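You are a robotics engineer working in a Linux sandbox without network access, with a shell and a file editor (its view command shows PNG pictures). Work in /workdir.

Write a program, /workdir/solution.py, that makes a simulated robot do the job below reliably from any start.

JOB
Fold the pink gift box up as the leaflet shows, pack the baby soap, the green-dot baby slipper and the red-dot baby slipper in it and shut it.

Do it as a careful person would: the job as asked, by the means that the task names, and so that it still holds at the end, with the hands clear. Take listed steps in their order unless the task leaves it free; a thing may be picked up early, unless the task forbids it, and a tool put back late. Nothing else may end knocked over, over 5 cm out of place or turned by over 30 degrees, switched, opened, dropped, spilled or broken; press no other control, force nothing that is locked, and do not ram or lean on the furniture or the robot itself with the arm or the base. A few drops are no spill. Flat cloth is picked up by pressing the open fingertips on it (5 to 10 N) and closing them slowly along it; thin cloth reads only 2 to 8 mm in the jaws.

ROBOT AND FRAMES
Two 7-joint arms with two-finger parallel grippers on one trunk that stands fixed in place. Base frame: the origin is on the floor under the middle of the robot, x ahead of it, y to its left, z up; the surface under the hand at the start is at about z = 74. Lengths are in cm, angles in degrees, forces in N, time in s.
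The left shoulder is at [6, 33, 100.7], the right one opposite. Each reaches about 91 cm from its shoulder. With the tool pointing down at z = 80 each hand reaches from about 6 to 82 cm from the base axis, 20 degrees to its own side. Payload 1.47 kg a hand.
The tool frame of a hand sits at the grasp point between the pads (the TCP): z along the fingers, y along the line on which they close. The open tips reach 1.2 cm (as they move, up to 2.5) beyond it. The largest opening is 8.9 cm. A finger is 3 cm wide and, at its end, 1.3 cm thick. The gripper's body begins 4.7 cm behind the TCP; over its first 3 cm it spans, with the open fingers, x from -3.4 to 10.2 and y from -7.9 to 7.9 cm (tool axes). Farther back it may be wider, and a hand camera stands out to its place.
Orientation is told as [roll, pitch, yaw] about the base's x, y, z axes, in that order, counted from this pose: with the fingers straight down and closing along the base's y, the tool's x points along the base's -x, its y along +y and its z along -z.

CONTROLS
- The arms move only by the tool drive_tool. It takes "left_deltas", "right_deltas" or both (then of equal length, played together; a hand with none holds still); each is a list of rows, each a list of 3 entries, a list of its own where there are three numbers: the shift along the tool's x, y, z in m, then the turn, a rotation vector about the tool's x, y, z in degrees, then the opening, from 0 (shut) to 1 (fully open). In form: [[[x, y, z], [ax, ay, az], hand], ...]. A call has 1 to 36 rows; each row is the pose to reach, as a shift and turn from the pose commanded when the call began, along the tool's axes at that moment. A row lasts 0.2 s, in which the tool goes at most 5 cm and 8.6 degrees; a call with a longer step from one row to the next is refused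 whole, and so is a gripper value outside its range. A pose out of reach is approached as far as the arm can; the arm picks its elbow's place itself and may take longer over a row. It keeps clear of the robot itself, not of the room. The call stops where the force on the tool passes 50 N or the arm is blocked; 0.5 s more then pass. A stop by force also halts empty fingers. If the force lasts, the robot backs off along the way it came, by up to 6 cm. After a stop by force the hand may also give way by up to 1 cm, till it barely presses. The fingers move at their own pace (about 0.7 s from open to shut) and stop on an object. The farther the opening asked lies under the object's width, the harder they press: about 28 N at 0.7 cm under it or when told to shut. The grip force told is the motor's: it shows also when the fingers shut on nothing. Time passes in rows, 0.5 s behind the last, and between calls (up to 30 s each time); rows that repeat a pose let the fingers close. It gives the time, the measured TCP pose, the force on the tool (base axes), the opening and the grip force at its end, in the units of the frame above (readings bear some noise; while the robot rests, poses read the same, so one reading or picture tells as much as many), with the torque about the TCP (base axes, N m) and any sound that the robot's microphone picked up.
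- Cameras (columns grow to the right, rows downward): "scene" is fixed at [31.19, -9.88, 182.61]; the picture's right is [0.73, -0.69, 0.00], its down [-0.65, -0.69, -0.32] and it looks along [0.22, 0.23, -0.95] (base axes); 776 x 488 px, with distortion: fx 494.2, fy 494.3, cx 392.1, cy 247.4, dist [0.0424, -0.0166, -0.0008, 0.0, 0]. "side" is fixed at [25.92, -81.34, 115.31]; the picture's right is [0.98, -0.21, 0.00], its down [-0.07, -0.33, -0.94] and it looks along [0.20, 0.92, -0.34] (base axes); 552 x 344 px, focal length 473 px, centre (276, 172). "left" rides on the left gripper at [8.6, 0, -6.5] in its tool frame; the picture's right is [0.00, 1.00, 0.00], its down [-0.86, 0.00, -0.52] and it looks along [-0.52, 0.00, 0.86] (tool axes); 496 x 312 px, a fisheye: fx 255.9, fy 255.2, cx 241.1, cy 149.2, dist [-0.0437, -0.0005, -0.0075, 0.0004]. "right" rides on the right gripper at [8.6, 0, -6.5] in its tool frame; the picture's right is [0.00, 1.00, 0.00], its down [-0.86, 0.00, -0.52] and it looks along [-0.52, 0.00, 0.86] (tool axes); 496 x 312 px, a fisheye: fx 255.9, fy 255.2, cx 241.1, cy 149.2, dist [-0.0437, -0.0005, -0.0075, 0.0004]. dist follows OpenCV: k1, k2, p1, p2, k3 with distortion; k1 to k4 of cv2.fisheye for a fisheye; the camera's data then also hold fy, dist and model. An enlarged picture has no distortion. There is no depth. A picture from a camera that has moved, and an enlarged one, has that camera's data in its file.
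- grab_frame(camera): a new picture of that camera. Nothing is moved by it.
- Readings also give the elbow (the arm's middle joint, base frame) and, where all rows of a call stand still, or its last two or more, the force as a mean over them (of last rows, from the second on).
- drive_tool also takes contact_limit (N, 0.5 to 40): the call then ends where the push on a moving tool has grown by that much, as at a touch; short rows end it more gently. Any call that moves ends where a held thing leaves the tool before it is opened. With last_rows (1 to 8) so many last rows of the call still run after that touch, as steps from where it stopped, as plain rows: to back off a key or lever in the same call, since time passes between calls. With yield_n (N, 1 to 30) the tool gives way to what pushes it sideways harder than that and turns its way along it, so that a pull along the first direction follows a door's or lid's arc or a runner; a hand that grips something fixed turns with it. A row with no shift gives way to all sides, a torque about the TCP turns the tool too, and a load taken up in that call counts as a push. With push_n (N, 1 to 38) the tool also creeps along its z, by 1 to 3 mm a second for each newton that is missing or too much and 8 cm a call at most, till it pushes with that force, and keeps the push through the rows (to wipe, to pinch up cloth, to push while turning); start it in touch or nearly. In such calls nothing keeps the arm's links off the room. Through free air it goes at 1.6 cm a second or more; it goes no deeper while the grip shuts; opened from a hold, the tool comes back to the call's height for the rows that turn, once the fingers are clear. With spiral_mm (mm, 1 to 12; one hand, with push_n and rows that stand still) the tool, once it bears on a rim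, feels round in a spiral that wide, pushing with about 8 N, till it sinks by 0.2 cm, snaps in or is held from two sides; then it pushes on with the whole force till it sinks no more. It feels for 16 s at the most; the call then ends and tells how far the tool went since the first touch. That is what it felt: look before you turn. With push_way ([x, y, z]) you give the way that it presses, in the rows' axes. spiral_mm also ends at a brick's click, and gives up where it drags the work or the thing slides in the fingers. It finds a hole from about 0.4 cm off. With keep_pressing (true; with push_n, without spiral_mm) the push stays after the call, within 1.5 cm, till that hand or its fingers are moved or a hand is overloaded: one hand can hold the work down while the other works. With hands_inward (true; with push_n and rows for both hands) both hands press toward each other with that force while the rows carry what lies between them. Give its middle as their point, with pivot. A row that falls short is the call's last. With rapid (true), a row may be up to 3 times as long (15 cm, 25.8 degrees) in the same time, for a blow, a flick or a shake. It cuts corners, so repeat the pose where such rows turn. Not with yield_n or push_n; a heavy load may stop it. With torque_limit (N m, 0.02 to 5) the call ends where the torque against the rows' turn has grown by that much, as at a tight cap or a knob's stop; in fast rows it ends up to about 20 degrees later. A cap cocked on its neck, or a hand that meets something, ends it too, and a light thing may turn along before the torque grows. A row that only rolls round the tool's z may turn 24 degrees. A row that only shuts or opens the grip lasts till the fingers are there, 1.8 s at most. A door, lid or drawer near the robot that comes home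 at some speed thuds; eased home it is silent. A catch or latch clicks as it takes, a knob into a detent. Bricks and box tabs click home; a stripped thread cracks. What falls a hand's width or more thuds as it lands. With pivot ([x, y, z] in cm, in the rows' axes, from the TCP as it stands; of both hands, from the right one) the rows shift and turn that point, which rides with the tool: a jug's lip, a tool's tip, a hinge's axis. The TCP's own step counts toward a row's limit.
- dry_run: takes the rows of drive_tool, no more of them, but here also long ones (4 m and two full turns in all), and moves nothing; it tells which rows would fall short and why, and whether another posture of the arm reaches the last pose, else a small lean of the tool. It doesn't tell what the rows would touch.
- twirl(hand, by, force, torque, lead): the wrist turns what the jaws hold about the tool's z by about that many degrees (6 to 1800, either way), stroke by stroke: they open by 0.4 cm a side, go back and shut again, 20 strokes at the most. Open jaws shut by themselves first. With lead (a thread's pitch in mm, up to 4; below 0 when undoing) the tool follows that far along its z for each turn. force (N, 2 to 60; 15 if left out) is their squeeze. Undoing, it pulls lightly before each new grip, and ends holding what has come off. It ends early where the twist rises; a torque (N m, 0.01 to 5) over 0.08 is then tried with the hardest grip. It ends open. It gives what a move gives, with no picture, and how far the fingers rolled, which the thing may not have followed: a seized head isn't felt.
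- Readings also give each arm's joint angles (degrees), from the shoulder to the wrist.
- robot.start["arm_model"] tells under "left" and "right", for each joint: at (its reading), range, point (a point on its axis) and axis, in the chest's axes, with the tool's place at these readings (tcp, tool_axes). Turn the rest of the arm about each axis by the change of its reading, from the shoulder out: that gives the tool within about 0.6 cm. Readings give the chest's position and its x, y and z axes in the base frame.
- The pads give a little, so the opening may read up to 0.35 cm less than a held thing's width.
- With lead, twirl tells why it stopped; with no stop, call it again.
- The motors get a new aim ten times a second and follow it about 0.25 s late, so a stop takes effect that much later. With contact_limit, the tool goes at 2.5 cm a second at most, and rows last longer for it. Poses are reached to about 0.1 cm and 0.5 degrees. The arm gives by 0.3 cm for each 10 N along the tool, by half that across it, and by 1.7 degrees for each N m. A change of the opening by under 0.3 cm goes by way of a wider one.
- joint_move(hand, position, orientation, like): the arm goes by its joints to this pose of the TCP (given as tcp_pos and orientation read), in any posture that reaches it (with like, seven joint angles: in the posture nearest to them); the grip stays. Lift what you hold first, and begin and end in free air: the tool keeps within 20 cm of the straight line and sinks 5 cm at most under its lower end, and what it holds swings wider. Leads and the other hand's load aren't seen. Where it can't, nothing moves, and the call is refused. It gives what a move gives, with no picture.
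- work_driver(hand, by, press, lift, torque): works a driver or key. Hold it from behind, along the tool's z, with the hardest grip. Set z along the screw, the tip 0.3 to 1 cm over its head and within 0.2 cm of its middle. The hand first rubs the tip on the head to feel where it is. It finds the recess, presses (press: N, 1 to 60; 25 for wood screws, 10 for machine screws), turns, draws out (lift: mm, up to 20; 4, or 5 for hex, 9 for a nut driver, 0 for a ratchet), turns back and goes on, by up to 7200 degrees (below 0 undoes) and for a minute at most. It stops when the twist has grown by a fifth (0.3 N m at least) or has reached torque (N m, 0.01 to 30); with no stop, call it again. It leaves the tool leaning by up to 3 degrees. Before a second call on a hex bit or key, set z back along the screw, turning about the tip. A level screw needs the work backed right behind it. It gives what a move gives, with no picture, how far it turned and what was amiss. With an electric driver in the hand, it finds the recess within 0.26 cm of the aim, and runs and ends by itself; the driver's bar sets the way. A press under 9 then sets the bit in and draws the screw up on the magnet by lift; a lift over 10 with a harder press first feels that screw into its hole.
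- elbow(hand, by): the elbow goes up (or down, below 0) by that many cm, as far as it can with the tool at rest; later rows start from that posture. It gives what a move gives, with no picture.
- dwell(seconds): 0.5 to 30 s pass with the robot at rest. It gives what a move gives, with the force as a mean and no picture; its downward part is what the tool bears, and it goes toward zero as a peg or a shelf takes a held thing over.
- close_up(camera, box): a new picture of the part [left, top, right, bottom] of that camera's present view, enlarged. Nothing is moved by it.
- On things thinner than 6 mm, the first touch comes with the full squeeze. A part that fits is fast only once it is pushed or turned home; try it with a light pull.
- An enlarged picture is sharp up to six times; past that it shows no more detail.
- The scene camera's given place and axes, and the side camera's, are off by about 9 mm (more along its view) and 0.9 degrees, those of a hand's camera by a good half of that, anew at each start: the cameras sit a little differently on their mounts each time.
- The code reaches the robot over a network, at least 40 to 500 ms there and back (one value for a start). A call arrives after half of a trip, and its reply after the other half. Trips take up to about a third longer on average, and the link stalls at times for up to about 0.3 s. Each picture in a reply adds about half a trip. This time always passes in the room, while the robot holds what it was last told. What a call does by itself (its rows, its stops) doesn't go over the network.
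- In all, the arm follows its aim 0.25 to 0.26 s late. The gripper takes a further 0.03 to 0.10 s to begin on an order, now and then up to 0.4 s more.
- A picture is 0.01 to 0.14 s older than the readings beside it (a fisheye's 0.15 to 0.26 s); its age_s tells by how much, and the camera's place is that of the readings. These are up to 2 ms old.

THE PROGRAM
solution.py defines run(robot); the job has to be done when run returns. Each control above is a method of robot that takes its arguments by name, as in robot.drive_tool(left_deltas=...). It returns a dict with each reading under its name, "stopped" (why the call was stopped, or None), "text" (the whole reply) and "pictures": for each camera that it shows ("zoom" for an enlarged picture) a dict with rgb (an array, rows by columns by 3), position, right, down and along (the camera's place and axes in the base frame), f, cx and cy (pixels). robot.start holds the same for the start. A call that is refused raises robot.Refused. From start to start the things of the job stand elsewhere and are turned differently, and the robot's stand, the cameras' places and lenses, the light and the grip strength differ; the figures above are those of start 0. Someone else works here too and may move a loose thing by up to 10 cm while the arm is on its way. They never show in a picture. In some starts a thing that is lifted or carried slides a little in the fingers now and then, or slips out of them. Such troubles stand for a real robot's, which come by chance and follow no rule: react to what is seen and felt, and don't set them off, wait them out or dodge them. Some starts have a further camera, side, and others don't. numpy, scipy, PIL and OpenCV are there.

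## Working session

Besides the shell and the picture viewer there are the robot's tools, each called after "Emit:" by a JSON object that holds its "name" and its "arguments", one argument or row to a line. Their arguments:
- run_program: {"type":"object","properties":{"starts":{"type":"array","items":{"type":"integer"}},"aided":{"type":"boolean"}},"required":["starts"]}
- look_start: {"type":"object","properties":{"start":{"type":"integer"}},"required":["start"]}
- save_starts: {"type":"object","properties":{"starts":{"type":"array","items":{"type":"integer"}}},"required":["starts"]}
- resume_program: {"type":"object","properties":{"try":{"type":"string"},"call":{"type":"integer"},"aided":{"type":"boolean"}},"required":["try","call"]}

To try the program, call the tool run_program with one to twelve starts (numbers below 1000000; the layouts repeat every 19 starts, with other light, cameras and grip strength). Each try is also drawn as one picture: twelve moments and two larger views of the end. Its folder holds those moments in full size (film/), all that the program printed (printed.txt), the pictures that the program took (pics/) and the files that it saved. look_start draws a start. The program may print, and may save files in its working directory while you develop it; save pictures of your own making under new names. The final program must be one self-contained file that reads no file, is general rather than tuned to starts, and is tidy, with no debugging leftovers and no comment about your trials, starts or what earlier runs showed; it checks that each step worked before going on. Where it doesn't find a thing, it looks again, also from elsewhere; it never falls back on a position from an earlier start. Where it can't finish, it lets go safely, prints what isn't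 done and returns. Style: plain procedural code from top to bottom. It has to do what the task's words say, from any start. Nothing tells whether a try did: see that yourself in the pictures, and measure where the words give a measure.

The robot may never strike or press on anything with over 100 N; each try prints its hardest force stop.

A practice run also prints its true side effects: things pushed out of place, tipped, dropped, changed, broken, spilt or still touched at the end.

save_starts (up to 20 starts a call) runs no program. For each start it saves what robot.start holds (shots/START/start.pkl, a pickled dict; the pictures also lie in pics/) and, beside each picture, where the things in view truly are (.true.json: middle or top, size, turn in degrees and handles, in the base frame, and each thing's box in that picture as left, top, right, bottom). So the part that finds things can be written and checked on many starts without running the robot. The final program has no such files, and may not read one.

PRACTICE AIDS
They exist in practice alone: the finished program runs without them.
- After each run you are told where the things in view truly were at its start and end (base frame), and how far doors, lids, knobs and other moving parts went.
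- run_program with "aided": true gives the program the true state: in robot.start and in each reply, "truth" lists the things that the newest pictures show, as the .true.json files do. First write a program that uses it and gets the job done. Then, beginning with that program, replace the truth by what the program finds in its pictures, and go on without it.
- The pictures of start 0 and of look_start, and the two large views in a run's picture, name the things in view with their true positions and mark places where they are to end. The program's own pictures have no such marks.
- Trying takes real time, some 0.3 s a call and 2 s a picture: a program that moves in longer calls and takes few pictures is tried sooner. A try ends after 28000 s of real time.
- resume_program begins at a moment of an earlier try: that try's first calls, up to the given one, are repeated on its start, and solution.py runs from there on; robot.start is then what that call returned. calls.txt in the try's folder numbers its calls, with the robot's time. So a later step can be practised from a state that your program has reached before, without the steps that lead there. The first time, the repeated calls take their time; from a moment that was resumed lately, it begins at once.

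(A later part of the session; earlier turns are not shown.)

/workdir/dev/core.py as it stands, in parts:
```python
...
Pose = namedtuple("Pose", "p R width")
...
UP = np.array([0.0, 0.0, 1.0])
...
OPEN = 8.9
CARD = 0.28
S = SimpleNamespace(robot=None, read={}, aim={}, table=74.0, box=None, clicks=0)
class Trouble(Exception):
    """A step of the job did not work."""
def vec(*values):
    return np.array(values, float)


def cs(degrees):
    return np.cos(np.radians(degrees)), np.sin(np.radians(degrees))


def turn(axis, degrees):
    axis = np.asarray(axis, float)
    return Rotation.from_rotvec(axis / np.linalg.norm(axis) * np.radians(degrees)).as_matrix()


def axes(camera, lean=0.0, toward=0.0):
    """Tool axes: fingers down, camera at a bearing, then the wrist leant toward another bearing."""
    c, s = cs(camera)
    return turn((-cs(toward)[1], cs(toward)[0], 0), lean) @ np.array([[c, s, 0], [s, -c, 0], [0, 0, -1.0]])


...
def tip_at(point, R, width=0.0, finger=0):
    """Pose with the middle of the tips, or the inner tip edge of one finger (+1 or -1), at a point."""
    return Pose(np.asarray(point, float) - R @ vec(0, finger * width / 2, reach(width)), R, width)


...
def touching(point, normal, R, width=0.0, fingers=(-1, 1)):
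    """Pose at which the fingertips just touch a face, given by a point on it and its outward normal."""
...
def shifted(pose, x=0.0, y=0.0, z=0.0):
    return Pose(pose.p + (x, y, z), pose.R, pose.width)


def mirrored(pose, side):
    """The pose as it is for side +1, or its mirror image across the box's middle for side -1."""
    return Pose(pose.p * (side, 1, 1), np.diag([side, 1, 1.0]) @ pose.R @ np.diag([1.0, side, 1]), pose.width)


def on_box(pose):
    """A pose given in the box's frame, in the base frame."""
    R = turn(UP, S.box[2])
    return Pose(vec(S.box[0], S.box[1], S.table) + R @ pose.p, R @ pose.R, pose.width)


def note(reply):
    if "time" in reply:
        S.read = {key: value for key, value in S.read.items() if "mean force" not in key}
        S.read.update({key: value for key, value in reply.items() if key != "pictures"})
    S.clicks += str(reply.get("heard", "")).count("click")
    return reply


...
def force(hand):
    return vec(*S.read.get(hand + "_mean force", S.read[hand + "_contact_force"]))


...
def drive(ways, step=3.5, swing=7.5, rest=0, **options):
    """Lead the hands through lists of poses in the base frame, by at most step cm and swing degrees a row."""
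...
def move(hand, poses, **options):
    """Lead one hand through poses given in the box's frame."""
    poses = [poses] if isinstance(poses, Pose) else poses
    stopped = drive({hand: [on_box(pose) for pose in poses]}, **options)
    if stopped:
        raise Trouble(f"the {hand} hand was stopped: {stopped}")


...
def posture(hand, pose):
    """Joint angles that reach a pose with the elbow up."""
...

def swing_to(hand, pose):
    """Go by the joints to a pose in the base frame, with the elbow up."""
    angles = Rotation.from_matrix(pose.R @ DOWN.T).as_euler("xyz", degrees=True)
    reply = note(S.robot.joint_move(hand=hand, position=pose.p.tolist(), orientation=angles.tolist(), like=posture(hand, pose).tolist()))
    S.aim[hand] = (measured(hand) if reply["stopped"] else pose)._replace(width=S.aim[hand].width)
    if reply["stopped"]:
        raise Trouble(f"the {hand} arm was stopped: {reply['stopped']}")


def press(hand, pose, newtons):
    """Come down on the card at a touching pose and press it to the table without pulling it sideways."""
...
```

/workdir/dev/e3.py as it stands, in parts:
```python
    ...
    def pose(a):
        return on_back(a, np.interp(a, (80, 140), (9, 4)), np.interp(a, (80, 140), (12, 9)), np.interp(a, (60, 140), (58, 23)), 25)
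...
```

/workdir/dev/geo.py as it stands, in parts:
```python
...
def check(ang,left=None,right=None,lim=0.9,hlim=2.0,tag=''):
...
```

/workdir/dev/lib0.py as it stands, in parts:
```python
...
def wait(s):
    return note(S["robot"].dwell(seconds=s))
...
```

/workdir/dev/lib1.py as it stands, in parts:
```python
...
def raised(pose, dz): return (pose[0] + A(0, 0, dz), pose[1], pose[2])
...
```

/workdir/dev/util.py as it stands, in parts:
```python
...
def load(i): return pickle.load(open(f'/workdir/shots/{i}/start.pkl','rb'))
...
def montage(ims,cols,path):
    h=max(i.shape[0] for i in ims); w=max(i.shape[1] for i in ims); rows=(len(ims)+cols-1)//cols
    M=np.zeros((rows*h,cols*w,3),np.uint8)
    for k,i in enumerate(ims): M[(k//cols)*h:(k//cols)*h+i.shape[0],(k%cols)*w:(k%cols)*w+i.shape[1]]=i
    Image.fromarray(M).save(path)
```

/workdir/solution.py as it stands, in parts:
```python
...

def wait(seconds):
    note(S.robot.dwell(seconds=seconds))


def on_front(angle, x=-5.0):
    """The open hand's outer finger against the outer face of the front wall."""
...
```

Emit:
{"name": "run_program", "arguments": {
  "starts": [3,12,17,2],
  "aided": true
}}

```text
start 3: the program ran to its end; ended at 34 s after 22 calls; force stops 0; side effects: none; picture: runs/056_start3/film.png
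truly, at the start (base frame, cm): pink gift box middle [51.9, -2.0, 74.1], turned 124.0 degrees; baby soap middle [72.6, 30.2, 75.2], turned 13.0 degrees; pink gift box inside top [51.6, -2.2, 74.3], turned 124.0 degrees; green-dot baby slipper middle [55.2, 37.7, 75.6], turned 163.0 degrees; red-dot baby slipper middle [52.5, -24.6, 75.6], turned 83.0 degrees; pink gift box back wall middle [44.3, -7.2, 74.1], turned to -0.0 degrees (shut 90.0, open 0.0); pink gift box lid middle [36.8, -12.3, 74.1], turned to -0.0 degrees (shut 90.0, open 0.0); pink gift box left back ear middle [51.9, -18.0, 74.1], turned to 0.0 degrees (shut 90.0, open 0.0); pink gift box left lid wing middle [43.5, -22.2, 74.1], turned to 0.0 degrees (shut 90.0, open 0.0); pink gift box left outer wall middle [59.7, -13.5, 74.1], turned to 0.0 degrees (shut 90.0, open 0.0); pink gift box tuck flap middle [29.7, -17.2, 74.1], turned to -0.0 degrees (shut 90.0, open 0.0); pink gift box right back ear middle [36.9, 3.8, 74.1], turned to 0.0 degrees (shut 90.0, open 0.0); pink gift box right lid wing middle [30.0, -2.5, 74.1], turned to 0.0 degrees (shut 90.0, open 0.0); pink gift box left wall top middle [61.7, -16.3, 74.1], turned to 0.0 degrees (shut 90.0, open 0.0); pink gift box left inner wall middle [63.5, -19.0, 74.1], turned to 0.0 degrees (shut 90.0, open 0.0); pink gift box front wall middle [59.5, 3.2, 74.1], turned to 0.0 degrees (shut 90.0, open 0.0)
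truly, at the end (base frame, cm): pink gift box middle [51.9, -2.0, 74.1], turned 124.0 degrees; baby soap middle [72.6, 30.2, 75.2], turned 13.0 degrees; pink gift box inside top [51.6, -2.2, 74.3], turned 124.0 degrees; green-dot baby slipper middle [55.2, 37.7, 75.6], turned 163.0 degrees; red-dot baby slipper middle [52.5, -24.6, 75.6], turned 83.0 degrees; small left-foot black cat slipper middle [48.8, -36.1, 77.0], turned 94.0 degrees; pink gift box left back ear middle [51.9, -18.0, 74.1], turned to 0.0 degrees (shut 90.0, open 0.0); pink gift box left lid wing middle [43.5, -22.2, 74.1], turned to 0.0 degrees (shut 90.0, open 0.0); pink gift box left inner wall middle [63.5, -19.0, 74.1], turned to 0.0 degrees (shut 90.0, open 0.0); pink gift box left wall top middle [61.7, -16.3, 74.1], turned to 0.0 degrees (shut 90.0, open 0.0); small right-foot pink mule middle [48.8, -45.8, 76.5], turned -95.0 degrees; pink gift box left outer wall middle [59.7, -13.5, 74.1], turned to 0.0 degrees (shut 90.0, open 0.0); gift box leaflet middle [94.1, 27.8, 87.3], turned -90.0 degrees; pink gift box right front ear middle [51.9, 14.1, 74.1], turned to -0.0 degrees (shut 90.0, open 0.0); pink gift box lid middle [36.8, -12.3, 74.1], turned to -0.0 degrees (shut 90.0, open 0.0); pink gift box back wall middle [44.3, -7.2, 74.1], turned to -0.0 degrees (shut 90.0, open 0.0)
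truly, parts that move: pink gift box back wall turns from 90 (shut) to 0 (open) degrees: -0 at the start, -0 to -0 on the way, -0 at the end; pink gift box lid turns from 90 (shut) to 0 (open) degrees: -0 at the start, -0 to -0 on the way, -0 at the end; pink gift box left back ear turns from 90 (shut) to 0 (open) degrees: 0 at the start, 0 to 0 on the way, 0 at the end; pink gift box left lid wing turns from 90 (shut) to 0 (open) degrees: 0 at the start, 0 to 0 on the way, 0 at the end; pink gift box left outer wall turns from 90 (shut) to 0 (open) degrees: 0 at the start, 0 to 0 on the way, 0 at the end; pink gift box tuck flap turns from 90 (shut) to 0 (open) degrees: -0 at the start, -0 to -0 on the way, -0 at the end; pink gift box right back ear turns from 90 (shut) to 0 (open) degrees: 0 at the start, 0 to 0 on the way, 0 at the end; pink gift box right lid wing turns from 90 (shut) to 0 (open) degrees: 0 at the start, 0 to 0 on the way, 0 at the end
r [ 10 -24   0 123   5  56 -12] [ -1 -35 130]; l [  6 -24   1 124   7  56 -16] [ -1  34 129]; l [  15   11    1   93   13   97 -150] [ 17  30 128]; l [ -2 -46  -1 150  11  53 -27] [-12  32 125]; r [  19   14    1   90   14   97 -145] [ 17 -29 128]; r [  -7   11    0  116   30   65 -122] [ 17 -34 128]; l [  5  -1   3 134 -40  43  97] [ 11  32 130]; l [ 16  32  -2  88 -32  56  91] [ 25  28 123];

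start 12: the program ran to its end; ended at 31 s after 22 calls; force stops 0; side effects: none; picture: runs/056_start12/film.png
truly, at the start (base frame, cm): pink gift box middle [37.9, -3.3, 74.1], turned -63.0 degrees; baby soap middle [33.5, 28.5, 75.2], turned -159.0 degrees; pink gift box inside top [38.2, -3.1, 74.3], turned -63.0 degrees; green-dot baby slipper middle [47.7, 29.6, 75.6], turned -46.0 degrees; red-dot baby slipper middle [35.4, -33.5, 75.6], turned -86.0 degrees; pink gift box right outer wall middle [44.2, -15.6, 74.1], turned to 0.0 degrees (shut 90.0, open 0.0); pink gift box right wall top middle [45.7, -18.6, 74.1], turned to 0.0 degrees (shut 90.0, open 0.0); pink gift box right back ear middle [52.0, -10.9, 74.1], turned to 0.0 degrees (shut 90.0, open 0.0); pink gift box right inner wall middle [47.3, -21.6, 74.1], turned to 0.0 degrees (shut 90.0, open 0.0); pink gift box right front ear middle [35.8, -19.2, 74.1], turned to -0.0 degrees (shut 90.0, open 0.0); pink gift box back wall middle [46.1, 0.9, 74.1], turned to -0.0 degrees (shut 90.0, open 0.0); pink gift box left back ear middle [39.9, 12.7, 74.1], turned to 0.0 degrees (shut 90.0, open 0.0); pink gift box left lid wing middle [48.8, 15.8, 74.1], turned to 0.0 degrees (shut 90.0, open 0.0); pink gift box front wall middle [29.7, -7.4, 74.1], turned to 0.0 degrees (shut 90.0, open 0.0); pink gift box right lid wing middle [59.7, -5.5, 74.1], turned to 0.0 degrees (shut 90.0, open 0.0); pink gift box left inner wall middle [28.5, 15.1, 74.1], turned to 0.0 degrees (shut 90.0, open 0.0)
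truly, at the end (base frame, cm): pink gift box middle [37.9, -3.3, 74.1], turned -63.0 degrees; baby soap middle [33.5, 28.5, 75.2], turned -159.0 degrees; pink gift box inside top [38.2, -3.1, 74.3], turned -63.0 degrees; green-dot baby slipper middle [47.7, 29.6, 75.6], turned -46.0 degrees; red-dot baby slipper middle [35.4, -33.5, 75.6], turned -86.0 degrees; small left-foot black cat slipper middle [33.8, -46.1, 77.0], turned 94.0 degrees; small right-foot pink mule middle [33.7, -55.8, 76.5], turned -95.0 degrees; pink gift box left inner wall middle [28.5, 15.1, 74.1], turned to 0.0 degrees (shut 90.0, open 0.0); pink gift box right front ear middle [35.8, -19.2, 74.1], turned to -0.0 degrees (shut 90.0, open 0.0); pink gift box right inner wall middle [47.3, -21.6, 74.1], turned to 0.0 degrees (shut 90.0, open 0.0); pink gift box left wall top middle [30.0, 12.1, 74.1], turned to 0.0 degrees (shut 90.0, open 0.0); pink gift box right wall top middle [45.7, -18.6, 74.1], turned to 0.0 degrees (shut 90.0, open 0.0); pink gift box left back ear middle [39.9, 12.7, 74.1], turned to 0.0 degrees (shut 90.0, open 0.0); pink gift box left outer wall middle [31.5, 9.1, 74.1], turned to 0.0 degrees (shut 90.0, open 0.0); pink gift box right outer wall middle [44.2, -15.6, 74.1], turned to 0.0 degrees (shut 90.0, open 0.0); pink gift box left lid wing middle [48.8, 15.8, 74.1], turned to 0.0 degrees (shut 90.0, open 0.0)
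truly, parts that move: pink gift box right outer wall turns from 90 (shut) to 0 (open) degrees: 0 at the start, 0 to 0 on the way, 0 at the end; pink gift box right wall top turns from 90 (shut) to 0 (open) degrees: 0 at the start, 0 to 0 on the way, 0 at the end; pink gift box right back ear turns from 90 (shut) to 0 (open) degrees: 0 at the start, 0 to 0 on the way, 0 at the end; pink gift box right inner wall turns from 90 (shut) to 0 (open) degrees: 0 at the start, 0 to 0 on the way, 0 at the end; pink gift box right front ear turns from 90 (shut) to 0 (open) degrees: -0 at the start, -0 to -0 on the way, -0 at the end; pink gift box back wall turns from 90 (shut) to 0 (open) degrees: -0 at the start, -0 to -0 on the way, -0 at the end; pink gift box left back ear turns from 90 (shut) to 0 (open) degrees: 0 at the start, 0 to 0 on the way, 0 at the end; pink gift box left lid wing turns from 90 (shut) to 0 (open) degrees: 0 at the start, 0 to 0 on the way, 0 at the end
r [ 11 -24   0 123   4  56 -12] [ -1 -34 130]; l [  7 -24   0 124   6  57 -15] [ -1  34 130]; l [  16   12    0   92   13   98 -150] [ 17  30 129]; l [ -1 -46  -2 150  10  53 -27] [-12  33 125]; r [  20   14    1   89   14   98 -145] [ 17 -29 128]; r [ -21  -15   -4  144   23   69 -137] [  4 -33 131]; l [  -9  -14   -3  147   39   44 -100] [  4  33 130]; l [-16 -50  -5 172  29  57 -95] [-12  28 124];

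start 17: the program ran to its end; ended at 34 s after 22 calls; force stops 0; side effects: none; picture: runs/056_start17/film.png
truly, at the start (base frame, cm): pink gift box middle [32.0, 5.4, 74.1], turned -106.0 degrees; baby soap middle [46.8, 47.9, 75.2], turned 76.0 degrees; pink gift box inside top [32.3, 5.3, 74.3], turned -106.0 degrees; green-dot baby slipper middle [51.1, 33.3, 75.6], turned -53.0 degrees; red-dot baby slipper middle [40.9, -23.2, 75.6], turned 56.0 degrees; pink gift box lid middle [49.5, 0.4, 74.1], turned to -0.0 degrees (shut 90.0, open 0.0); pink gift box tuck flap middle [57.9, -2.0, 74.1], turned to -0.0 degrees (shut 90.0, open 0.0); pink gift box back wall middle [40.8, 2.8, 74.1], turned to -0.0 degrees (shut 90.0, open 0.0); pink gift box right lid wing middle [46.3, -11.2, 74.1], turned to 0.0 degrees (shut 90.0, open 0.0); pink gift box left lid wing middle [52.9, 11.8, 74.1], turned to 0.0 degrees (shut 90.0, open 0.0); pink gift box left inner wall middle [37.6, 25.2, 74.1], turned to 0.0 degrees (shut 90.0, open 0.0); pink gift box left wall top middle [36.7, 22.0, 74.1], turned to 0.0 degrees (shut 90.0, open 0.0); pink gift box left outer wall middle [35.8, 18.7, 74.1], turned to 0.0 degrees (shut 90.0, open 0.0); pink gift box right back ear middle [37.1, -9.8, 74.1], turned to 0.0 degrees (shut 90.0, open 0.0); pink gift box left back ear middle [44.3, 15.6, 74.1], turned to 0.0 degrees (shut 90.0, open 0.0); pink gift box left front ear middle [26.9, 20.6, 74.1], turned to -0.0 degrees (shut 90.0, open 0.0)
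truly, at the end (base frame, cm): pink gift box middle [32.0, 5.4, 74.1], turned -106.0 degrees; baby soap middle [46.8, 47.9, 75.2], turned 76.0 degrees; pink gift box inside top [32.3, 5.3, 74.3], turned -106.0 degrees; green-dot baby slipper middle [51.1, 33.3, 75.6], turned -53.0 degrees; red-dot baby slipper middle [40.9, -23.2, 75.6], turned 56.0 degrees; small left-foot black cat slipper middle [33.8, -36.1, 77.0], turned 94.0 degrees; pink gift box right lid wing middle [46.3, -11.2, 74.1], turned to 0.0 degrees (shut 90.0, open 0.0); pink gift box right back ear middle [37.1, -9.8, 74.1], turned to 0.0 degrees (shut 90.0, open 0.0); small right-foot pink mule middle [33.8, -45.8, 76.5], turned -95.0 degrees; pink gift box left inner wall middle [37.6, 25.2, 74.1], turned to 0.0 degrees (shut 90.0, open 0.0); pink gift box right inner wall middle [26.3, -14.5, 74.1], turned to 0.0 degrees (shut 90.0, open 0.0); pink gift box right wall top middle [27.2, -11.3, 74.1], turned to 0.0 degrees (shut 90.0, open 0.0); pink gift box left wall top middle [36.7, 22.0, 74.1], turned to 0.0 degrees (shut 90.0, open 0.0); pink gift box right outer wall middle [28.2, -8.0, 74.1], turned to 0.0 degrees (shut 90.0, open 0.0); pink gift box left outer wall middle [35.8, 18.7, 74.1], turned to 0.0 degrees (shut 90.0, open 0.0); small right-foot grey bear slipper middle [33.8, -55.4, 77.3], turned 88.0 degrees
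truly, parts that move: pink gift box lid turns from 90 (shut) to 0 (open) degrees: -0 at the start, -0 to -0 on the way, -0 at the end; pink gift box tuck flap turns from 90 (shut) to 0 (open) degrees: -0 at the start, -0 to -0 on the way, -0 at the end; pink gift box back wall turns from 90 (shut) to 0 (open) degrees: -0 at the start, -0 to -0 on the way, -0 at the end; pink gift box right lid wing turns from 90 (shut) to 0 (open) degrees: 0 at the start, 0 to 0 on the way, 0 at the end; pink gift box left lid wing turns from 90 (shut) to 0 (open) degrees: 0 at the start, 0 to 0 on the way, 0 at the end; pink gift box left inner wall turns from 90 (shut) to 0 (open) degrees: 0 at the start, 0 to 0 on the way, 0 at the end; pink gift box left wall top turns from 90 (shut) to 0 (open) degrees: 0 at the start, 0 to 0 on the way, 0 at the end; pink gift box left outer wall turns from 90 (shut) to 0 (open) degrees: 0 at the start, 0 to 0 on the way, 0 at the end
r [  9 -24   1 123   6  56 -12] [ -1 -34 130]; l [  9 -24  -2 123   6  57 -15] [ -1  34 130]; l [  17   11    0   93   13   98 -150] [ 16  30 128]; l [ -1 -46  -2 150  10  53 -27] [-12  33 124]; r [  17   14    4   89   13   97 -145] [ 18 -29 128]; r [  -5  -10   -2  141   31   61 -124] [  6 -33 131]; l [ 12  -6   4 139 -38  47 102] [  8  32 131]; l [-10 -17   1 152 -40  33  83] [  3  32 130];

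start 2: the program ran to its end; ended at 33 s after 22 calls; force stops 0; side effects: none; picture: runs/056_start2/film.png
truly, at the start (base frame, cm): pink gift box middle [53.6, 5.8, 74.1], turned -99.0 degrees; baby soap middle [64.2, 40.0, 75.2], turned -30.0 degrees; pink gift box inside top [54.0, 5.7, 74.3], turned -99.0 degrees; green-dot baby slipper middle [51.3, 41.8, 75.6], turned -12.0 degrees; red-dot baby slipper middle [59.0, -25.1, 75.6], turned -81.0 degrees; pink gift box left inner wall middle [56.9, 26.1, 74.1], turned to 0.0 degrees (shut 90.0, open 0.0); pink gift box right front ear middle [42.5, -5.8, 74.1], turned to -0.0 degrees (shut 90.0, open 0.0); pink gift box left wall top middle [56.4, 22.8, 74.1], turned to 0.0 degrees (shut 90.0, open 0.0); pink gift box right outer wall middle [51.3, -8.0, 74.1], turned to 0.0 degrees (shut 90.0, open 0.0); pink gift box right wall top middle [50.8, -11.3, 74.1], turned to 0.0 degrees (shut 90.0, open 0.0); pink gift box left front ear middle [46.8, 20.3, 74.1], turned to -0.0 degrees (shut 90.0, open 0.0); pink gift box right inner wall middle [50.2, -14.6, 74.1], turned to 0.0 degrees (shut 90.0, open 0.0); pink gift box left outer wall middle [55.8, 19.5, 74.1], turned to 0.0 degrees (shut 90.0, open 0.0); pink gift box front wall middle [44.5, 7.2, 74.1], turned to 0.0 degrees (shut 90.0, open 0.0); pink gift box right back ear middle [60.4, -8.8, 74.1], turned to 0.0 degrees (shut 90.0, open 0.0); pink gift box left back ear middle [64.7, 17.4, 74.1], turned to 0.0 degrees (shut 90.0, open 0.0)
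truly, at the end (base frame, cm): pink gift box middle [53.6, 5.8, 74.1], turned -99.0 degrees; baby soap middle [64.2, 40.0, 75.2], turned -30.0 degrees; pink gift box inside top [54.0, 5.7, 74.3], turned -99.0 degrees; green-dot baby slipper middle [51.3, 41.8, 75.6], turned -12.0 degrees; red-dot baby slipper middle [59.0, -25.1, 75.6], turned -81.0 degrees; small left-foot black cat slipper middle [53.8, -41.1, 77.0], turned 94.0 degrees; pink gift box left inner wall middle [56.9, 26.1, 74.1], turned to 0.0 degrees (shut 90.0, open 0.0); pink gift box left wall top middle [56.4, 22.8, 74.1], turned to 0.0 degrees (shut 90.0, open 0.0); pink gift box left outer wall middle [55.8, 19.5, 74.1], turned to 0.0 degrees (shut 90.0, open 0.0); pink gift box right inner wall middle [50.2, -14.6, 74.1], turned to 0.0 degrees (shut 90.0, open 0.0); pink gift box left back ear middle [64.7, 17.4, 74.1], turned to 0.0 degrees (shut 90.0, open 0.0); pink gift box right wall top middle [50.8, -11.3, 74.1], turned to 0.0 degrees (shut 90.0, open 0.0); pink gift box right back ear middle [60.4, -8.8, 74.1], turned to 0.0 degrees (shut 90.0, open 0.0); small right-foot pink mule middle [53.7, -50.8, 76.5], turned -95.0 degrees; pink gift box left front ear middle [46.8, 20.3, 74.1], turned to -0.0 degrees (shut 90.0, open 0.0); pink gift box right lid wing middle [69.8, -9.0, 74.1], turned to 0.0 degrees (shut 90.0, open 0.0)
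truly, parts that move: pink gift box left inner wall turns from 90 (shut) to 0 (open) degrees: 0 at the start, 0 to 0 on the way, 0 at the end; pink gift box right front ear turns from 90 (shut) to 0 (open) degrees: -0 at the start, -0 to -0 on the way, -0 at the end; pink gift box left wall top turns from 90 (shut) to 0 (open) degrees: 0 at the start, 0 to 0 on the way, 0 at the end; pink gift box right outer wall turns from 90 (shut) to 0 (open) degrees: 0 at the start, 0 to 0 on the way, 0 at the end; pink gift box right wall top turns from 90 (shut) to 0 (open) degrees: 0 at the start, 0 to 0 on the way, 0 at the end; pink gift box left front ear turns from 90 (shut) to 0 (open) degrees: -0 at the start, -0 to -0 on the way, -0 at the end; pink gift box right inner wall turns from 90 (shut) to 0 (open) degrees: 0 at the start, 0 to 0 on the way, 0 at the end; pink gift box left outer wall turns from 90 (shut) to 0 (open) degrees: 0 at the start, 0 to 0 on the way, 0 at the end
r [  9 -24   1 123   6  56 -12] [ -1 -34 130]; l [  6 -25   1 124   7  56 -16] [ -1  34 130]; l [  14   12    2   92   12   98 -149] [ 17  30 129]; l [ -2 -46  -1 150  10  53 -27] [-12  33 125]; r [  17   14    3   90   14   97 -145] [ 17 -29 128]; r [  -7   22    0  100   29   68 -120] [ 22 -35 126]; l [ -1  -8   3 142 -40  39  93] [  7  33 131]; l [  6  14  -2 115 -36  44  89] [ 18  32 128];
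```

```bash
cd /workdir/dev; python3 - <<'E'
from util import *
ims=[]
for k in (3,12):
    d=pickle.load(open(f'/workdir/runs/056_start{k}/survey.pkl','rb'))
    for tag,h,p,r in d['views']:
        im=p['rgb']
        if len(tag)>1: im=cv2.resize(im[80:220,130:352],(496,312),interpolation=cv2.INTER_CUBIC)
        if k==12 and len(tag)==1 and not (tag=='A' and h=='right'): continue
        ims.append(im)
montage(ims,3,'/workdir/v.png')
print({k:(v if k!='rgb' else v.shape) for k,v in p.items()})
E
```

```text
{'position': array([ 33.38,  28.63, 100.02]), 'right': array([-0.8671, -0.4983,  0.0021]), 'down': array([-0.4975,  0.8659,  0.0527]), 'along': array([-0.028 ,  0.0446, -0.9986]), 'f': 255.9, 'cx': 241.1, 'cy': 149.2, 'fy': 255.2, 'dist': array([-0.0437, -0.0005, -0.0075,  0.0004]), 'model': 'fisheye', 'age_s': 0.174, 'rgb': (312, 496, 3)}
```

View /workdir/v.png

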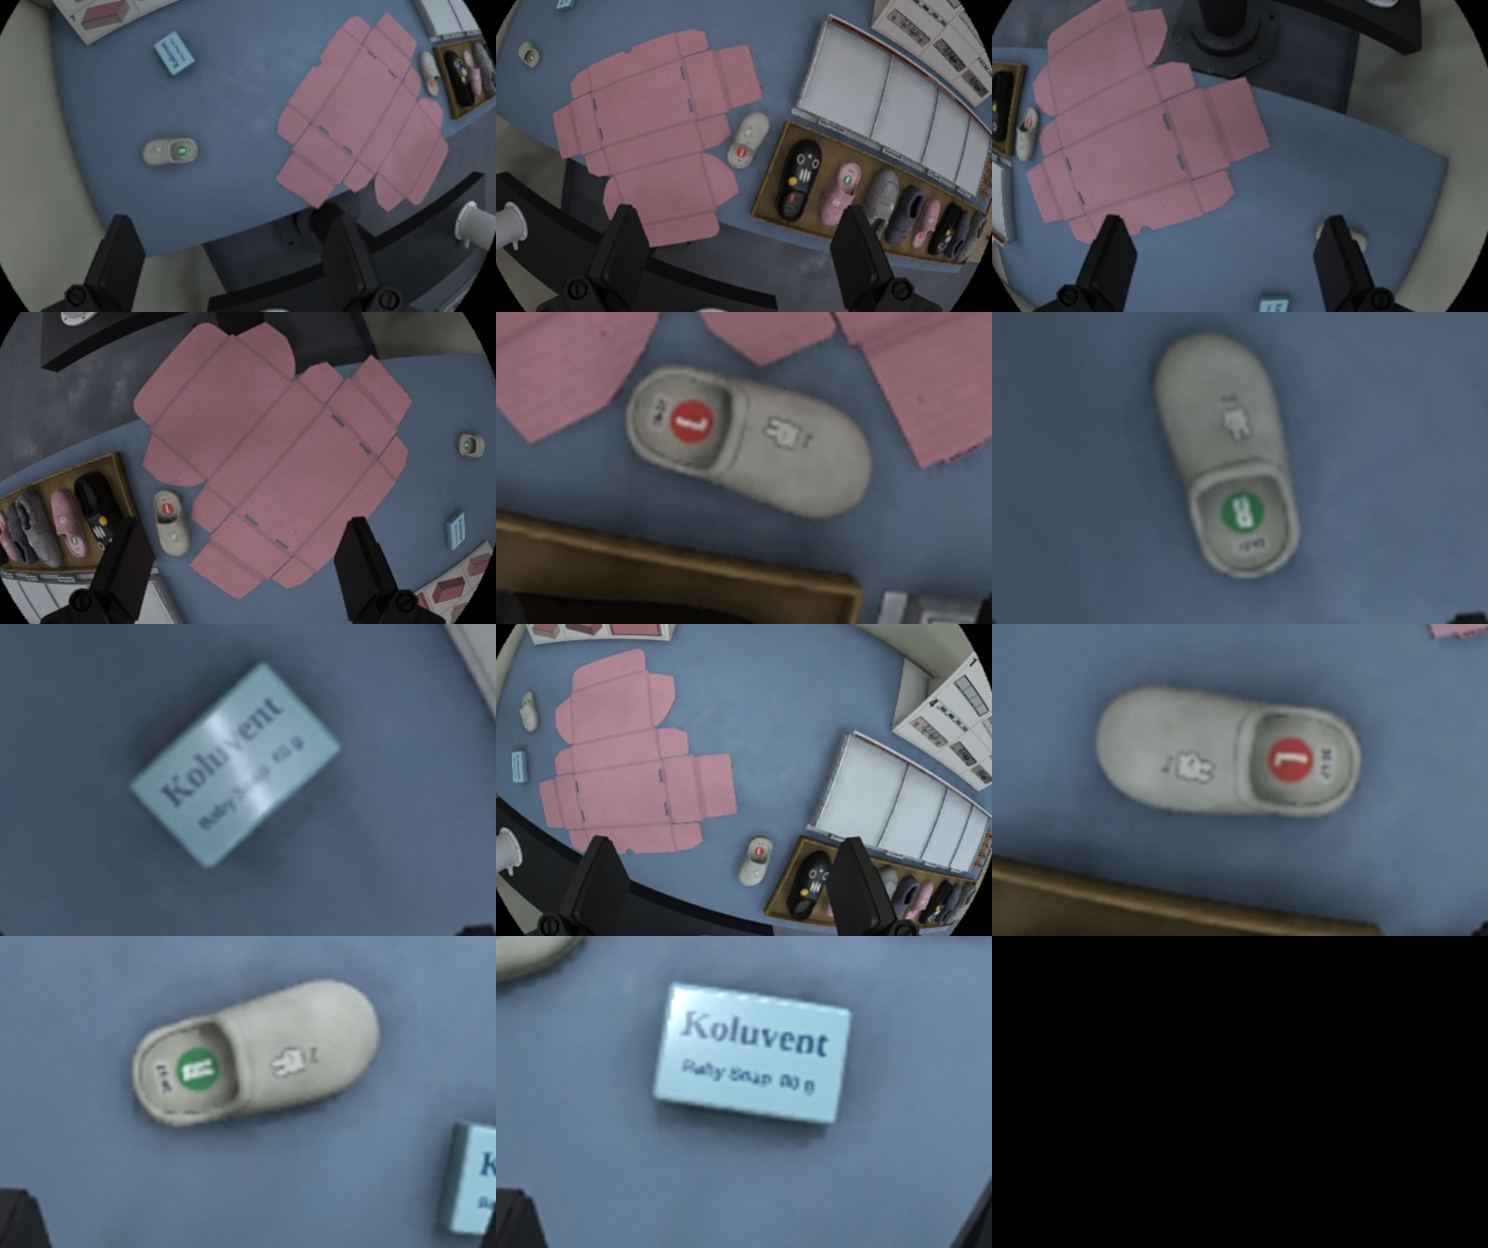

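```bash
cd /workdir/dev; cp fold.py fold_old.py; python3 - <<'E'
s=open('core.py').read()
s=s.replace('''def swing_to(hand, pose):''','''def wait(seconds):
    note(S.robot.dwell(seconds=seconds))


def swing_to(hand, pose):''')
open('core.py','w').write(s)
E
cat > fold.py <<'E'


WALL, FLAP, LID = 6.09, 12.67, 11.96
FLOOR_X, FLOOR_Y = 10.83, 6.15
RIM = WALL + CARD / 2


def hand_of(side):
    return "right" if side > 0 else "left"


def work(side, poses, **options):
    """Lead the hand of one side through poses that are given for the right-hand side of the box."""
    move(hand_of(side), [mirrored(pose, side) for pose in poses], **options)


def box_force(hand):
    return turn(UP, S.box[2]).T @ force(hand)


def holds_card(hand):
    return 0.14 < S.read[hand + "_width"] < 0.7


def step_aside(side):
    """Draw the hand back beside the box and bring its arm into the plain posture."""
    hand, place = hand_of(side), vec(22 * side, -2, 17)
    R = turn(UP, S.box[2]).T @ S.aim[hand].R
    move(hand, tip_at(place, R, S.aim[hand].width))
    swing_to(hand, on_box(tip_at(place, mirrored(tip_at(place, axes(30, 15, 0)), side).R)))
    move(hand, tip_at(place, turn(UP, S.box[2]).T @ S.aim[hand].R))


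def on_arc(hinge, outward, radius, angle):
    """A point of a panel that is folded up by an angle, and the normal of its lower face."""
    c, s = cs(angle)
    outward = np.asarray(outward, float)
    return vec(*hinge, CARD / 2) + radius * (c * outward + s * UP), s * outward - c * UP


def on_front_edge(angle, low, push):
    """The outer finger of the open hand at the blank's front edge, as that swings up about the back crease."""
    point = on_arc((6, FLOOR_Y), (0, -1, 0), 2 * FLOOR_Y + WALL, angle)[0]
    return tip_at(point + vec(0, push, -low), axes(0, 2.5, -90), OPEN, 1)


def prise_front(newtons):
    """Lift the flat front edge by the grip of a finger's pad that is pressed against it."""
    low = CARD / 2 + 0.05
    move("right", on_front_edge(0, -1.5, -0.7))
    move("right", on_front_edge(0, low, -0.7), step=0.5)
    depth = 0.4
    for _ in range(5):
        move("right", on_front_edge(0, low, depth), step=0.25, rest=2)
        push = box_force("right")
        missing = newtons + push[1] + 0.3 * push[2]
        log(f"pre{depth:.2f}")
        if missing < 0.8:
            break
        depth += min(missing / 9, 0.6)
    way, angle = [], 0.0
    while angle < 35:
        angle += min(0.19 + angle / 8, 2.2)
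        way.append(on_front_edge(angle, low + depth * cs(angle)[1], depth * cs(angle)[0]))
    move("right", way)
    move("right", [shifted(pose, y=-0.5) for pose in way[-3:-10:-3]] + [shifted(way[-9], y=-2.5)], step=2)


def pinch_front(tilt=0.0, width=0.0):
    """Pose that grips the upright front wall while the floor is tilted up about the back crease."""
    crease = on_arc((6, FLOOR_Y), (0, -1, 0), 2 * FLOOR_Y, tilt)[0]
    return tip_at(crease + 3.0 * UP, axes(0), width)


BACK_HOLD = touching((-3, 11, CARD), UP, axes(90, 28, 90), OPEN)
FLAP_HOLD = touching((-21.8, 0, CARD), UP, axes(180, 15, 180), OPEN)


def lift_walls(station):
    """Fold the floor up against the held back wall, then set it down at the station with both long walls raised."""
    swing_to("left", Pose(vec(45, 22, S.table + 26), on_box(BACK_HOLD).R, OPEN))
    swing_to("right", Pose(vec(40, -20, S.table + 26), on_box(on_front_edge(0, 0, 0)).R, OPEN))
    move("left", shifted(BACK_HOLD, z=8))
    press("left", BACK_HOLD, 18)
    for newtons in (6, 8, 10):
        move("right", on_front_edge(0, -14, -1.5))
        prise_front(newtons)
        move("right", [on_front_edge(0, -0.3, -0.7), on_front_edge(0, -0.3, 0.3)], step=2)
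        move("right", [on_front_edge(angle, 1.4, push) for angle, push in ((6, 0.8), (12, 0.8), (18, 0.7), (24, 0.6), (30, 0.5))], step=0.5)
        move("right", [on_front_edge(angle, 0.3 + angle / 30, 0.3) for angle in (36, 42, 48, 54, 60, 65)] + [pinch_front(76, OPEN)], step=0.9)
        move("right", [pinch_front(76, width) for width in (5, 2.5, 0)], rest=4)
        if holds_card("right"):
            break
        move("right", [pinch_front(76, OPEN)] * 4 + [shifted(pinch_front(76, OPEN), y=-14, z=4)])
    else:
        raise Trouble("the front wall could not be lifted")
    move("right", [pinch_front(tilt) for tilt in (82, 88, 93, 97)], step=1.2, rest=6)
    move("right", [pinch_front(tilt) for tilt in range(90, 49, -5)], step=1.2)
    move("left", [shifted(BACK_HOLD, z=0.5), shifted(BACK_HOLD, y=-2, z=5), shifted(BACK_HOLD, x=-12, y=-3, z=18), shifted(FLAP_HOLD, y=6, z=20)], step=2.5)
    move("right", [pinch_front(tilt) for tilt in range(45, 4, -5)], step=1.2)
    S.box = station
    move("right", [pinch_front(5), pinch_front(0)], step=1.2, swing=2.5, rest=2)
    log("down", "side")
    if not holds_card("right"):
        raise Trouble("the front wall slipped out of the fingers")


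def on_front(angle):
    """The open hand's outer finger against the outer face of the front wall."""
    point, normal = on_arc((-5, -FLOOR_Y), (0, -1, 0), 4.8, angle)
    return tip_at(point + normal * CARD / 2, axes(0, 10, -90), OPEN, 1)


def on_back(angle, x, radius, lean, toward):
    """Shut fingers on the outer face of the back wall or of the lid, which stand at an angle."""
    point, normal = on_arc((x, FLOOR_Y), (0, 1, 0), radius, angle)
    return touching(point + normal * CARD / 2, normal, axes(90, lean, toward))


BACK_WAY = [on_back(*stage) for stage in (
    (29, 11.8, 13.5, 62, 22), (42, 11.8, 13, 62, 22), (55, 11.5, 12.5, 60, 20), (68, 10.5, 12, 56, 20), (80, 9, 12, 52, 20), (92, 8, 11, 46, 20),
    (104, 7, 10, 40, 22), (116, 6, 9, 34, 26), (128, 5, 8, 28, 32), (139, 4, 7.5, 23, 40), (151, 3, 7.2, 19, 45))]


def crease_walls():
    """Bend the front and the back wall so far over that they spring back to upright."""
    move("left", shifted(FLAP_HOLD, z=4))
    press("left", FLAP_HOLD, 20)
    move("right", [pinch_front(0, width) for width in (3, 6, OPEN)] + [shifted(pinch_front(0, OPEN), y=-1.5), shifted(on_front(55), y=-2.5)], step=2.5)
    move("right", [on_front(angle) for angle in np.linspace(58, 153, 10)], step=0.8)
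    log("front", "side")
    wait(6)
    move("right", [on_front(angle) for angle in (135, 120, 100, 80)] + [shifted(on_front(70), y=-1.5, z=z) for z in (0, 9)], step=2)
    move("right", [tip_at((22, 3, 16), axes(60, 30, 0)), shifted(BACK_WAY[0], x=7, z=4), shifted(BACK_WAY[0], x=6)])
    move("right", BACK_WAY, step=1.0)
    log("back", "side", P=(0, 5, 8))
    wait(6)
    move("right", BACK_WAY[-2:2:-1] + [shifted(BACK_WAY[3], x=7, y=1)], step=1.5)
    step_aside(1)


def front_grip(width=0.0, lift=0.0):
    return tip_at((5.5, -FLOOR_Y, 3.4 + lift), axes(0, 10, 0), width)


def hold_front(side):
    """Pinch the upright front wall, which holds the box and sets it square."""
    work(side, [shifted(front_grip(5, 11), x=2), front_grip(5, 5), front_grip(5)], step=2.5)
    work(side, [front_grip(width) for width in (3, 1.5, 0)], rest=3)
    work(side, [front_grip(0, -0.2)], rest=2)
    if not holds_card(hand_of(side)):
        raise Trouble("the front wall is not between the fingers")


def leave_front(side):
    work(side, [front_grip(width) for width in (2, 5, 5)] + [front_grip(5, 5), shifted(front_grip(5, 12), x=2)], step=3)
    step_aside(side)


def lid_grip(width=0.0, back=0.0, y=0.0, z=0.0):
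    R = axes(0, 50, 0)
    return tip_at(vec(7.7, FLOOR_Y - 0.15 + y, 14.1 + z) - back * R[:, 2], R)._replace(width=width)


def hold_lid(side):
    """Pinch the lid at its upper corner, which keeps the back wall upright."""
    work(side, [lid_grip(OPEN, 13, 1.7), lid_grip(OPEN, 0, 1.7)], step=2.5)
    work(side, [lid_grip(width, 0, width * 0.2) for width in (7, 5, 3.5, 2, 1, 0)], step=0.25, rest=3)
    work(side, [lid_grip(z=-0.3)], rest=2)
    if not holds_card(hand_of(side)):
        raise Trouble("the lid is not between the fingers")


def leave_lid(side):
    work(side, [lid_grip(width) for width in (2, 5, 5)] + [lid_grip(5, 12, 0.5), shifted(lid_grip(5, 12), x=4, y=-4)], step=3)
    step_aside(side)


def on_ear(angle, end):
    """Shut fingers on the outer face of the ear of the back (+1) or front (-1) wall."""
    if end > 0:
        wall, height = 84, 1.9
        R = axes(*(np.interp(angle, (20, 60, 90, 120, 140), values) for values in ((105, 92, 70, 70, 70), (52, 47, 42, 42, 42), (-40, -40, -35, -15, -10))))
    else:
        wall, height, R = 90, 2.4, axes(-50, 30, 0)
    c, s = cs(angle)
    tilt = turn((1, 0, 0), end * (wall - 90))
    normal = tilt @ vec(s, end * c, 0)
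    point = vec(10.5, end * FLOOR_Y, 0) + tilt @ vec(4.5 * c, -end * 4.5 * s, height + 2.2 * s * np.radians(wall - 90))
    return touching(point + normal * CARD / 2, normal, R)


def fold_ears(side):
    """Push the two ears of one side so far in that they spring back to a right angle."""
    for end in (1, -1):
        start = on_ear(-28 if end > 0 else -22, end)
        work(side, [shifted(start, x=5, z=4), shifted(start, x=4), start], step=2.5)
        work(side, [on_ear(angle, end) for angle in np.linspace(-10, 141, 14)], step=1.0)
        wait(4)
        work(side, [on_ear(angle, end) for angle in (120, 100, 80, 60)] + [shifted(on_ear(60, end), x=7, z=4)], step=2)
    step_aside(side)
    log("ears", "side", P=(8 * side, 0, 4), half=12)


def across_wall(out):
    """Fingers that close across the side wall, with the wrist leant outward and clear of the lid."""
    return turn((0, 1, 0), out) @ axes(90, 20, -90)


def on_flap_edge(angle, depth, out=18, width=0.0):
    """The back of the inner finger against the free edge of the side flap."""
    R = across_wall(out)
    point = on_arc((FLOOR_X, -3.0), (1, 0, 0), FLAP - depth, angle)[0]
    return tip_at(point + R @ vec(0, 1.33, 2.2), R, width, -1)


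def tipped(pose, angle):
    """A pose that rides with the box as its far end is tipped up about the crease at the near end."""
    R, crease = turn((0, 1, 0), angle), vec(FLOOR_X, 0, 0)
    return Pose(crease + R @ (pose.p - crease), R @ pose.R, pose.width)


def raise_side(side):
    """Tip the box, so that a finger gets under the edge of the side flap, and swing that flap upright."""
    hand, holder = hand_of(side), hand_of(-side)
    work(side, [shifted(on_flap_edge(13, -1.2), z=5), on_flap_edge(13, -1.2)])
    work(-side, [tipped(front_grip(), 6.5)], swing=1.5, rest=2)
    depth = 0.2
    for _ in range(5):
        work(side, [on_flap_edge(13, depth)], step=0.3, rest=2)
        missing = 3.5 - side * box_force(hand)[0]
        log(f"pre{depth:.2f}")
        if missing < 0.8:
            break
        depth += min(missing / 8, 0.5)
    drive({holder: [on_box(mirrored(tipped(front_grip(0, -0.2), angle), -side)) for angle in (4.4, 2.2, 0)],
           hand: [on_box(mirrored(on_flap_edge(angle, depth + 0.1), side)) for angle in (15, 17, 19)]}, step=0.3)
    work(side, [on_flap_edge(26, depth + 0.2)] + [on_flap_edge(angle, depth + 0.3, out) for angle, out in ((34, 18), (42, 18), (52, 18), (65, 15), (80, 10), (93, 10))], step=0.6)
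    log("raised", "side", P=(12 * side, 0, 4), half=12)
    wait(3)
    work(side, [on_flap_edge(75, 0.6, 12), on_flap_edge(55, 0.3), on_flap_edge(42, -1.5), shifted(on_flap_edge(42, -1.5), x=1, z=8)], step=2)
    step_aside(side)


def on_inner_wall(angle, width, out):
    """The inner finger on the inner wall, which is rolled over from upright by an angle."""
    c, s = cs(angle)
    hinge = vec(FLOOR_X, -2.6, RIM) + 0.68 * vec(-cs(angle / 2)[1], 0, cs(angle / 2)[0])
    normal = vec(c, 0, s)
    return touching(hinge + 4.4 * vec(-s, 0, c) + normal * CARD / 2, normal, across_wall(out), width, (-1,))


def astride(width, z, out=0):
    """One finger on each side of the double wall."""
    return tip_at((FLOOR_X + CARD / 2 - max(width, 0.96) / 2, -1.9, z), across_wall(out), width)


def roll_side(side):
    """Roll the inner wall over the ears, squeeze it upright low down and press its tabs into the slots."""
    hand = hand_of(side)
    P = (10 * side, 0, 4)
    work(side, [shifted(on_flap_edge(40, -1.5), x=1, z=6), on_flap_edge(40, -1.0)])
    work(side, [on_flap_edge(*stage) for stage in ((46, 0.4), (55, 0.6, 18, 1), (65, 0.7, 15, 3), (78, 0.7, 10, 5), (92, 0.7, 10, 7.2))], step=0.8)
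    work(side, [on_inner_wall(*stage) for stage in ((30, 7.2, 10), (65, 7.2, 10), (90, 7.2, 10), (105, 6.6, 10), (120, 5.9, 8), (135, 4.8, 5))], step=0.7)
    work(side, [astride(5.2, 3.4, 3), astride(5.6, 2.2), astride(5.6, 1.3)], step=0.5)
    log("low", "side", P=P, half=10)
    work(side, [astride(width, np.interp(width, (1, 3), (1.6, 1.3))) for width in np.arange(5.2, 0, -0.4)] + [astride(0, 1.6)], rest=4)
    log("pinch", "side", P=P, half=10); print(S.read[hand + "_width"])
    top = touching((10.25, -3.0, RIM + 0.27), UP, across_wall(0))
    work(side, [astride(0, 1.6)._replace(width=3.5)], rest=2)
    work(side, [astride(0, 8.5)._replace(width=3.5), shifted(top, z=1.6)], step=2, rest=2)
    press(hand, mirrored(top, side), 19)
    work(side, [shifted(top, z=2), shifted(top, x=5, z=8)])
    step_aside(side)
    log("rolled", "side", P=P, half=10)


def fold_box(station):
    lift_walls(station)
    crease_walls()
    hold_front(1)
    move("left", [shifted(FLAP_HOLD, z=0.5), shifted(FLAP_HOLD, y=-4, z=11)], step=2.5)
    step_aside(-1)
    log("creased", "side")
    fold_ears(-1)
    hold_front(-1)
    leave_front(1)
    fold_ears(1)
    raise_side(1)
    hold_front(1)
    leave_front(-1)
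    raise_side(-1)
    hold_lid(-1)
    leave_front(1)
    log("ready", "side")
    roll_side(1)
    hold_lid(1)
    leave_lid(-1)
    roll_side(-1)
    leave_lid(1)
E
cat > pack.py <<'E'


def on_tuck(angle):
    """Shut fingers on the outer face of the tuck flap, which is folded forward from upright by an angle."""
    c, s = cs(angle)
    normal = vec(0, c, s)
    point = vec(-2.5, FLOOR_Y, RIM + LID) + 4.3 * vec(0, -s, c)
    return touching(point + normal * CARD / 2, normal, turn((1, 0, 0), np.interp(angle, (0, 150), (-8, 22))) @ axes(0, 25, 0))


def on_wing(angle):
    """Shut fingers on the outer face of the lid's wing, which is folded forward by an angle."""
    c, s = cs(angle)
    normal = vec(s, c, 0)
    point = vec(9.7, FLOOR_Y, 11.0) + 3.7 * vec(c, -s, 0)
    toward = np.interp(angle, (0, 60, 140), (10, -15, -30))
    return touching(point + normal * CARD / 2, normal, axes(toward, 55, toward))


def fold_tuck():
    move("right", [shifted(on_tuck(-25), x=20, y=-8, z=8), shifted(on_tuck(-25), z=6), on_tuck(-25)])
    move("right", [on_tuck(angle) for angle in np.linspace(-10, 146, 14)], step=0.8)
    log("tuck", "side", P=(0, 0, 14), half=12)
    wait(4)
    move("right", [on_tuck(angle) for angle in (125, 105, 85, 65)] + [shifted(on_tuck(65), x=18, y=-4, z=4)], step=2)
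    step_aside(1)
    log("tuck rest", "side", P=(0, 0, 14), half=12)


def fold_wing(side, most):
    start = on_wing(-30)
    work(side, [shifted(start, x=7, y=-3, z=3), shifted(start, x=5), start], step=2.5)
    work(side, [on_wing(angle) for angle in np.linspace(-10, most, 14)], step=0.8)
    log("wing", "side", P=(0, 0, 14), half=12)
    wait(4)
    work(side, [on_wing(angle) for angle in (120, 100, 80, 60)] + [shifted(on_wing(60), x=6, z=2)], step=2)
    step_aside(side)
    log("wing rest", "side", P=(0, 0, 14), half=12)


def on_lid(angle, radius):
    """A point on the outer face of the lid, which is lowered from upright by an angle."""
    c, s = cs(angle)
    return vec(0, FLOOR_Y, RIM) + radius * vec(0, -s, c) + CARD / 2 * vec(0, c, s)


def over_corner(angle, tuck, width=4.0):
    """One fingertip on the lid and one on the tuck flap, so that both are led at once."""
    R = turn((1, 0, 0), np.interp(angle, (0, 65), (-12, 25))) @ axes(0, 0, 0)
    normals = np.array([cs(angle), cs(angle + tuck)])
    corner = on_lid(angle, LID)[1:] - CARD / 2 * normals[0]
    back = np.linalg.solve(normals, normals @ corner + CARD / 2 - (0, width * normals[1] @ R[1:, 1]))
    return tip_at((2.0, *back), R, width, -1)
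E
cat > g6.py <<'E'
from geo import *
def log(*a,**k): pass
exec(open('fold.py').read()); exec(open('pack.py').read())
M=lambda p: mirrored(p,-1)
b={'front':90,'back':80,'Rbear':82,'Rfear':82,'Lbear':82,'Lfear':82,'Router':52}
check(b,M(front_grip()),front_grip(5),lim=1.2,hlim=5,tag='both front')
check(b,M(front_grip()),front_grip(5,5),lim=1.2,hlim=5,tag='both front up')
b={'front':86,'back':90,'Rbear':86,'Rfear':86,'Lbear':86,'Lfear':86,'Router':52,'Louter':52}
check(b,M(lid_grip(OPEN,0,1.7)),front_grip(),lim=1.2,hlim=5,tag='lid')
for a,w,o in ((65,3,15),(92,7.2,10)): check({**b,'Router':min(a,90)},None,on_flap_edge(a,.7,o,w),lim=1.3,tag=f'edge{a}')
for st,top,inn in (((30,7.2,10),15,11),((90,7.2,10),71,13),((135,4.8,5),98,34)): check({**b,'Router':90,'Rtop':top,'Rinner':inn},None,on_inner_wall(*st),lim=1.2,tag=f'roll{st[0]}')
check({'front':90,'back':86,'Rbear':82,'Rfear':82,'Router':13},None,on_flap_edge(13,0),lim=1.5,tag='13')
t={'front':90,'back':90,**{s+k:90 for s in 'LR' for k in ('bear','fear','outer','top','inner')}}
for a in (0,90,146): check({**t,'tuck':a},M(lid_grip()),on_tuck(a),lim=1.0,hlim=5,tag=f'tuck{a}')
for a in (0,60,110,141,152): check({**t,'tuck':88,'Rwing':a},M(front_grip()),on_wing(a),lim=1.2,hlim=5,tag=f'wing{a}')
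for a in (0,30,69): 
    p=over_corner(a,116); print(p.p.round(1)); check({**t,'tuck':116,'lid':a,'Rwing':90,'Lwing':90},None,p,lim=1.2,tag=f'cage{a}')
E
python3 g6.py | sed 's/[LR]\.pad[+-]\/[a-zA-Z]* 0\.[0-9];* *//g'
```

```text
both front HANDS sbox/sbox 3.6
both front up HANDS sbox/sbox 4.3
lid L.body/Lwing 1.2; R.link+/front 1.0; 
edge65 R.link-/Rinner 0.6
edge92 R.link-/Rinner 0.5
roll30 
roll90 R.cam/Rwing 1.1
roll135 R.cam/lid 0.8; R.cam/tuck 1.1; R.cam/Rwing 0.8
13 R.link-/Rinner 1.2
tuck0 L.link+/lid 0.4; L.link+/tuck 0.9; L.link+/Lwing 0.0; L.link-/lid 0.5; L.link-/tuck 0.9; L.link-/Lwing 0.2; 
tuck90 L.link+/lid 0.4; L.link+/tuck 0.9; L.link+/Lwing 0.0; L.link-/lid 0.5; L.link-/tuck 0.7; L.link-/Lwing 0.2; 
tuck146 L.link+/lid 0.4; L.link+/tuck 0.9; L.link+/Lwing 0.0; L.link-/lid 0.5; L.link-/tuck 0.9; L.link-/Lwing 0.2; HANDS pad-/pad- 3.1
wing0 R.link+/Rwing 0.9
wing60 
wing110 
wing141 
wing152 
[ 2.   4.8 18.5]
cage0 
[ 2.  -0.3 16.1]
cage30 
[ 2.  -4.1 10.6]
cage69 
```

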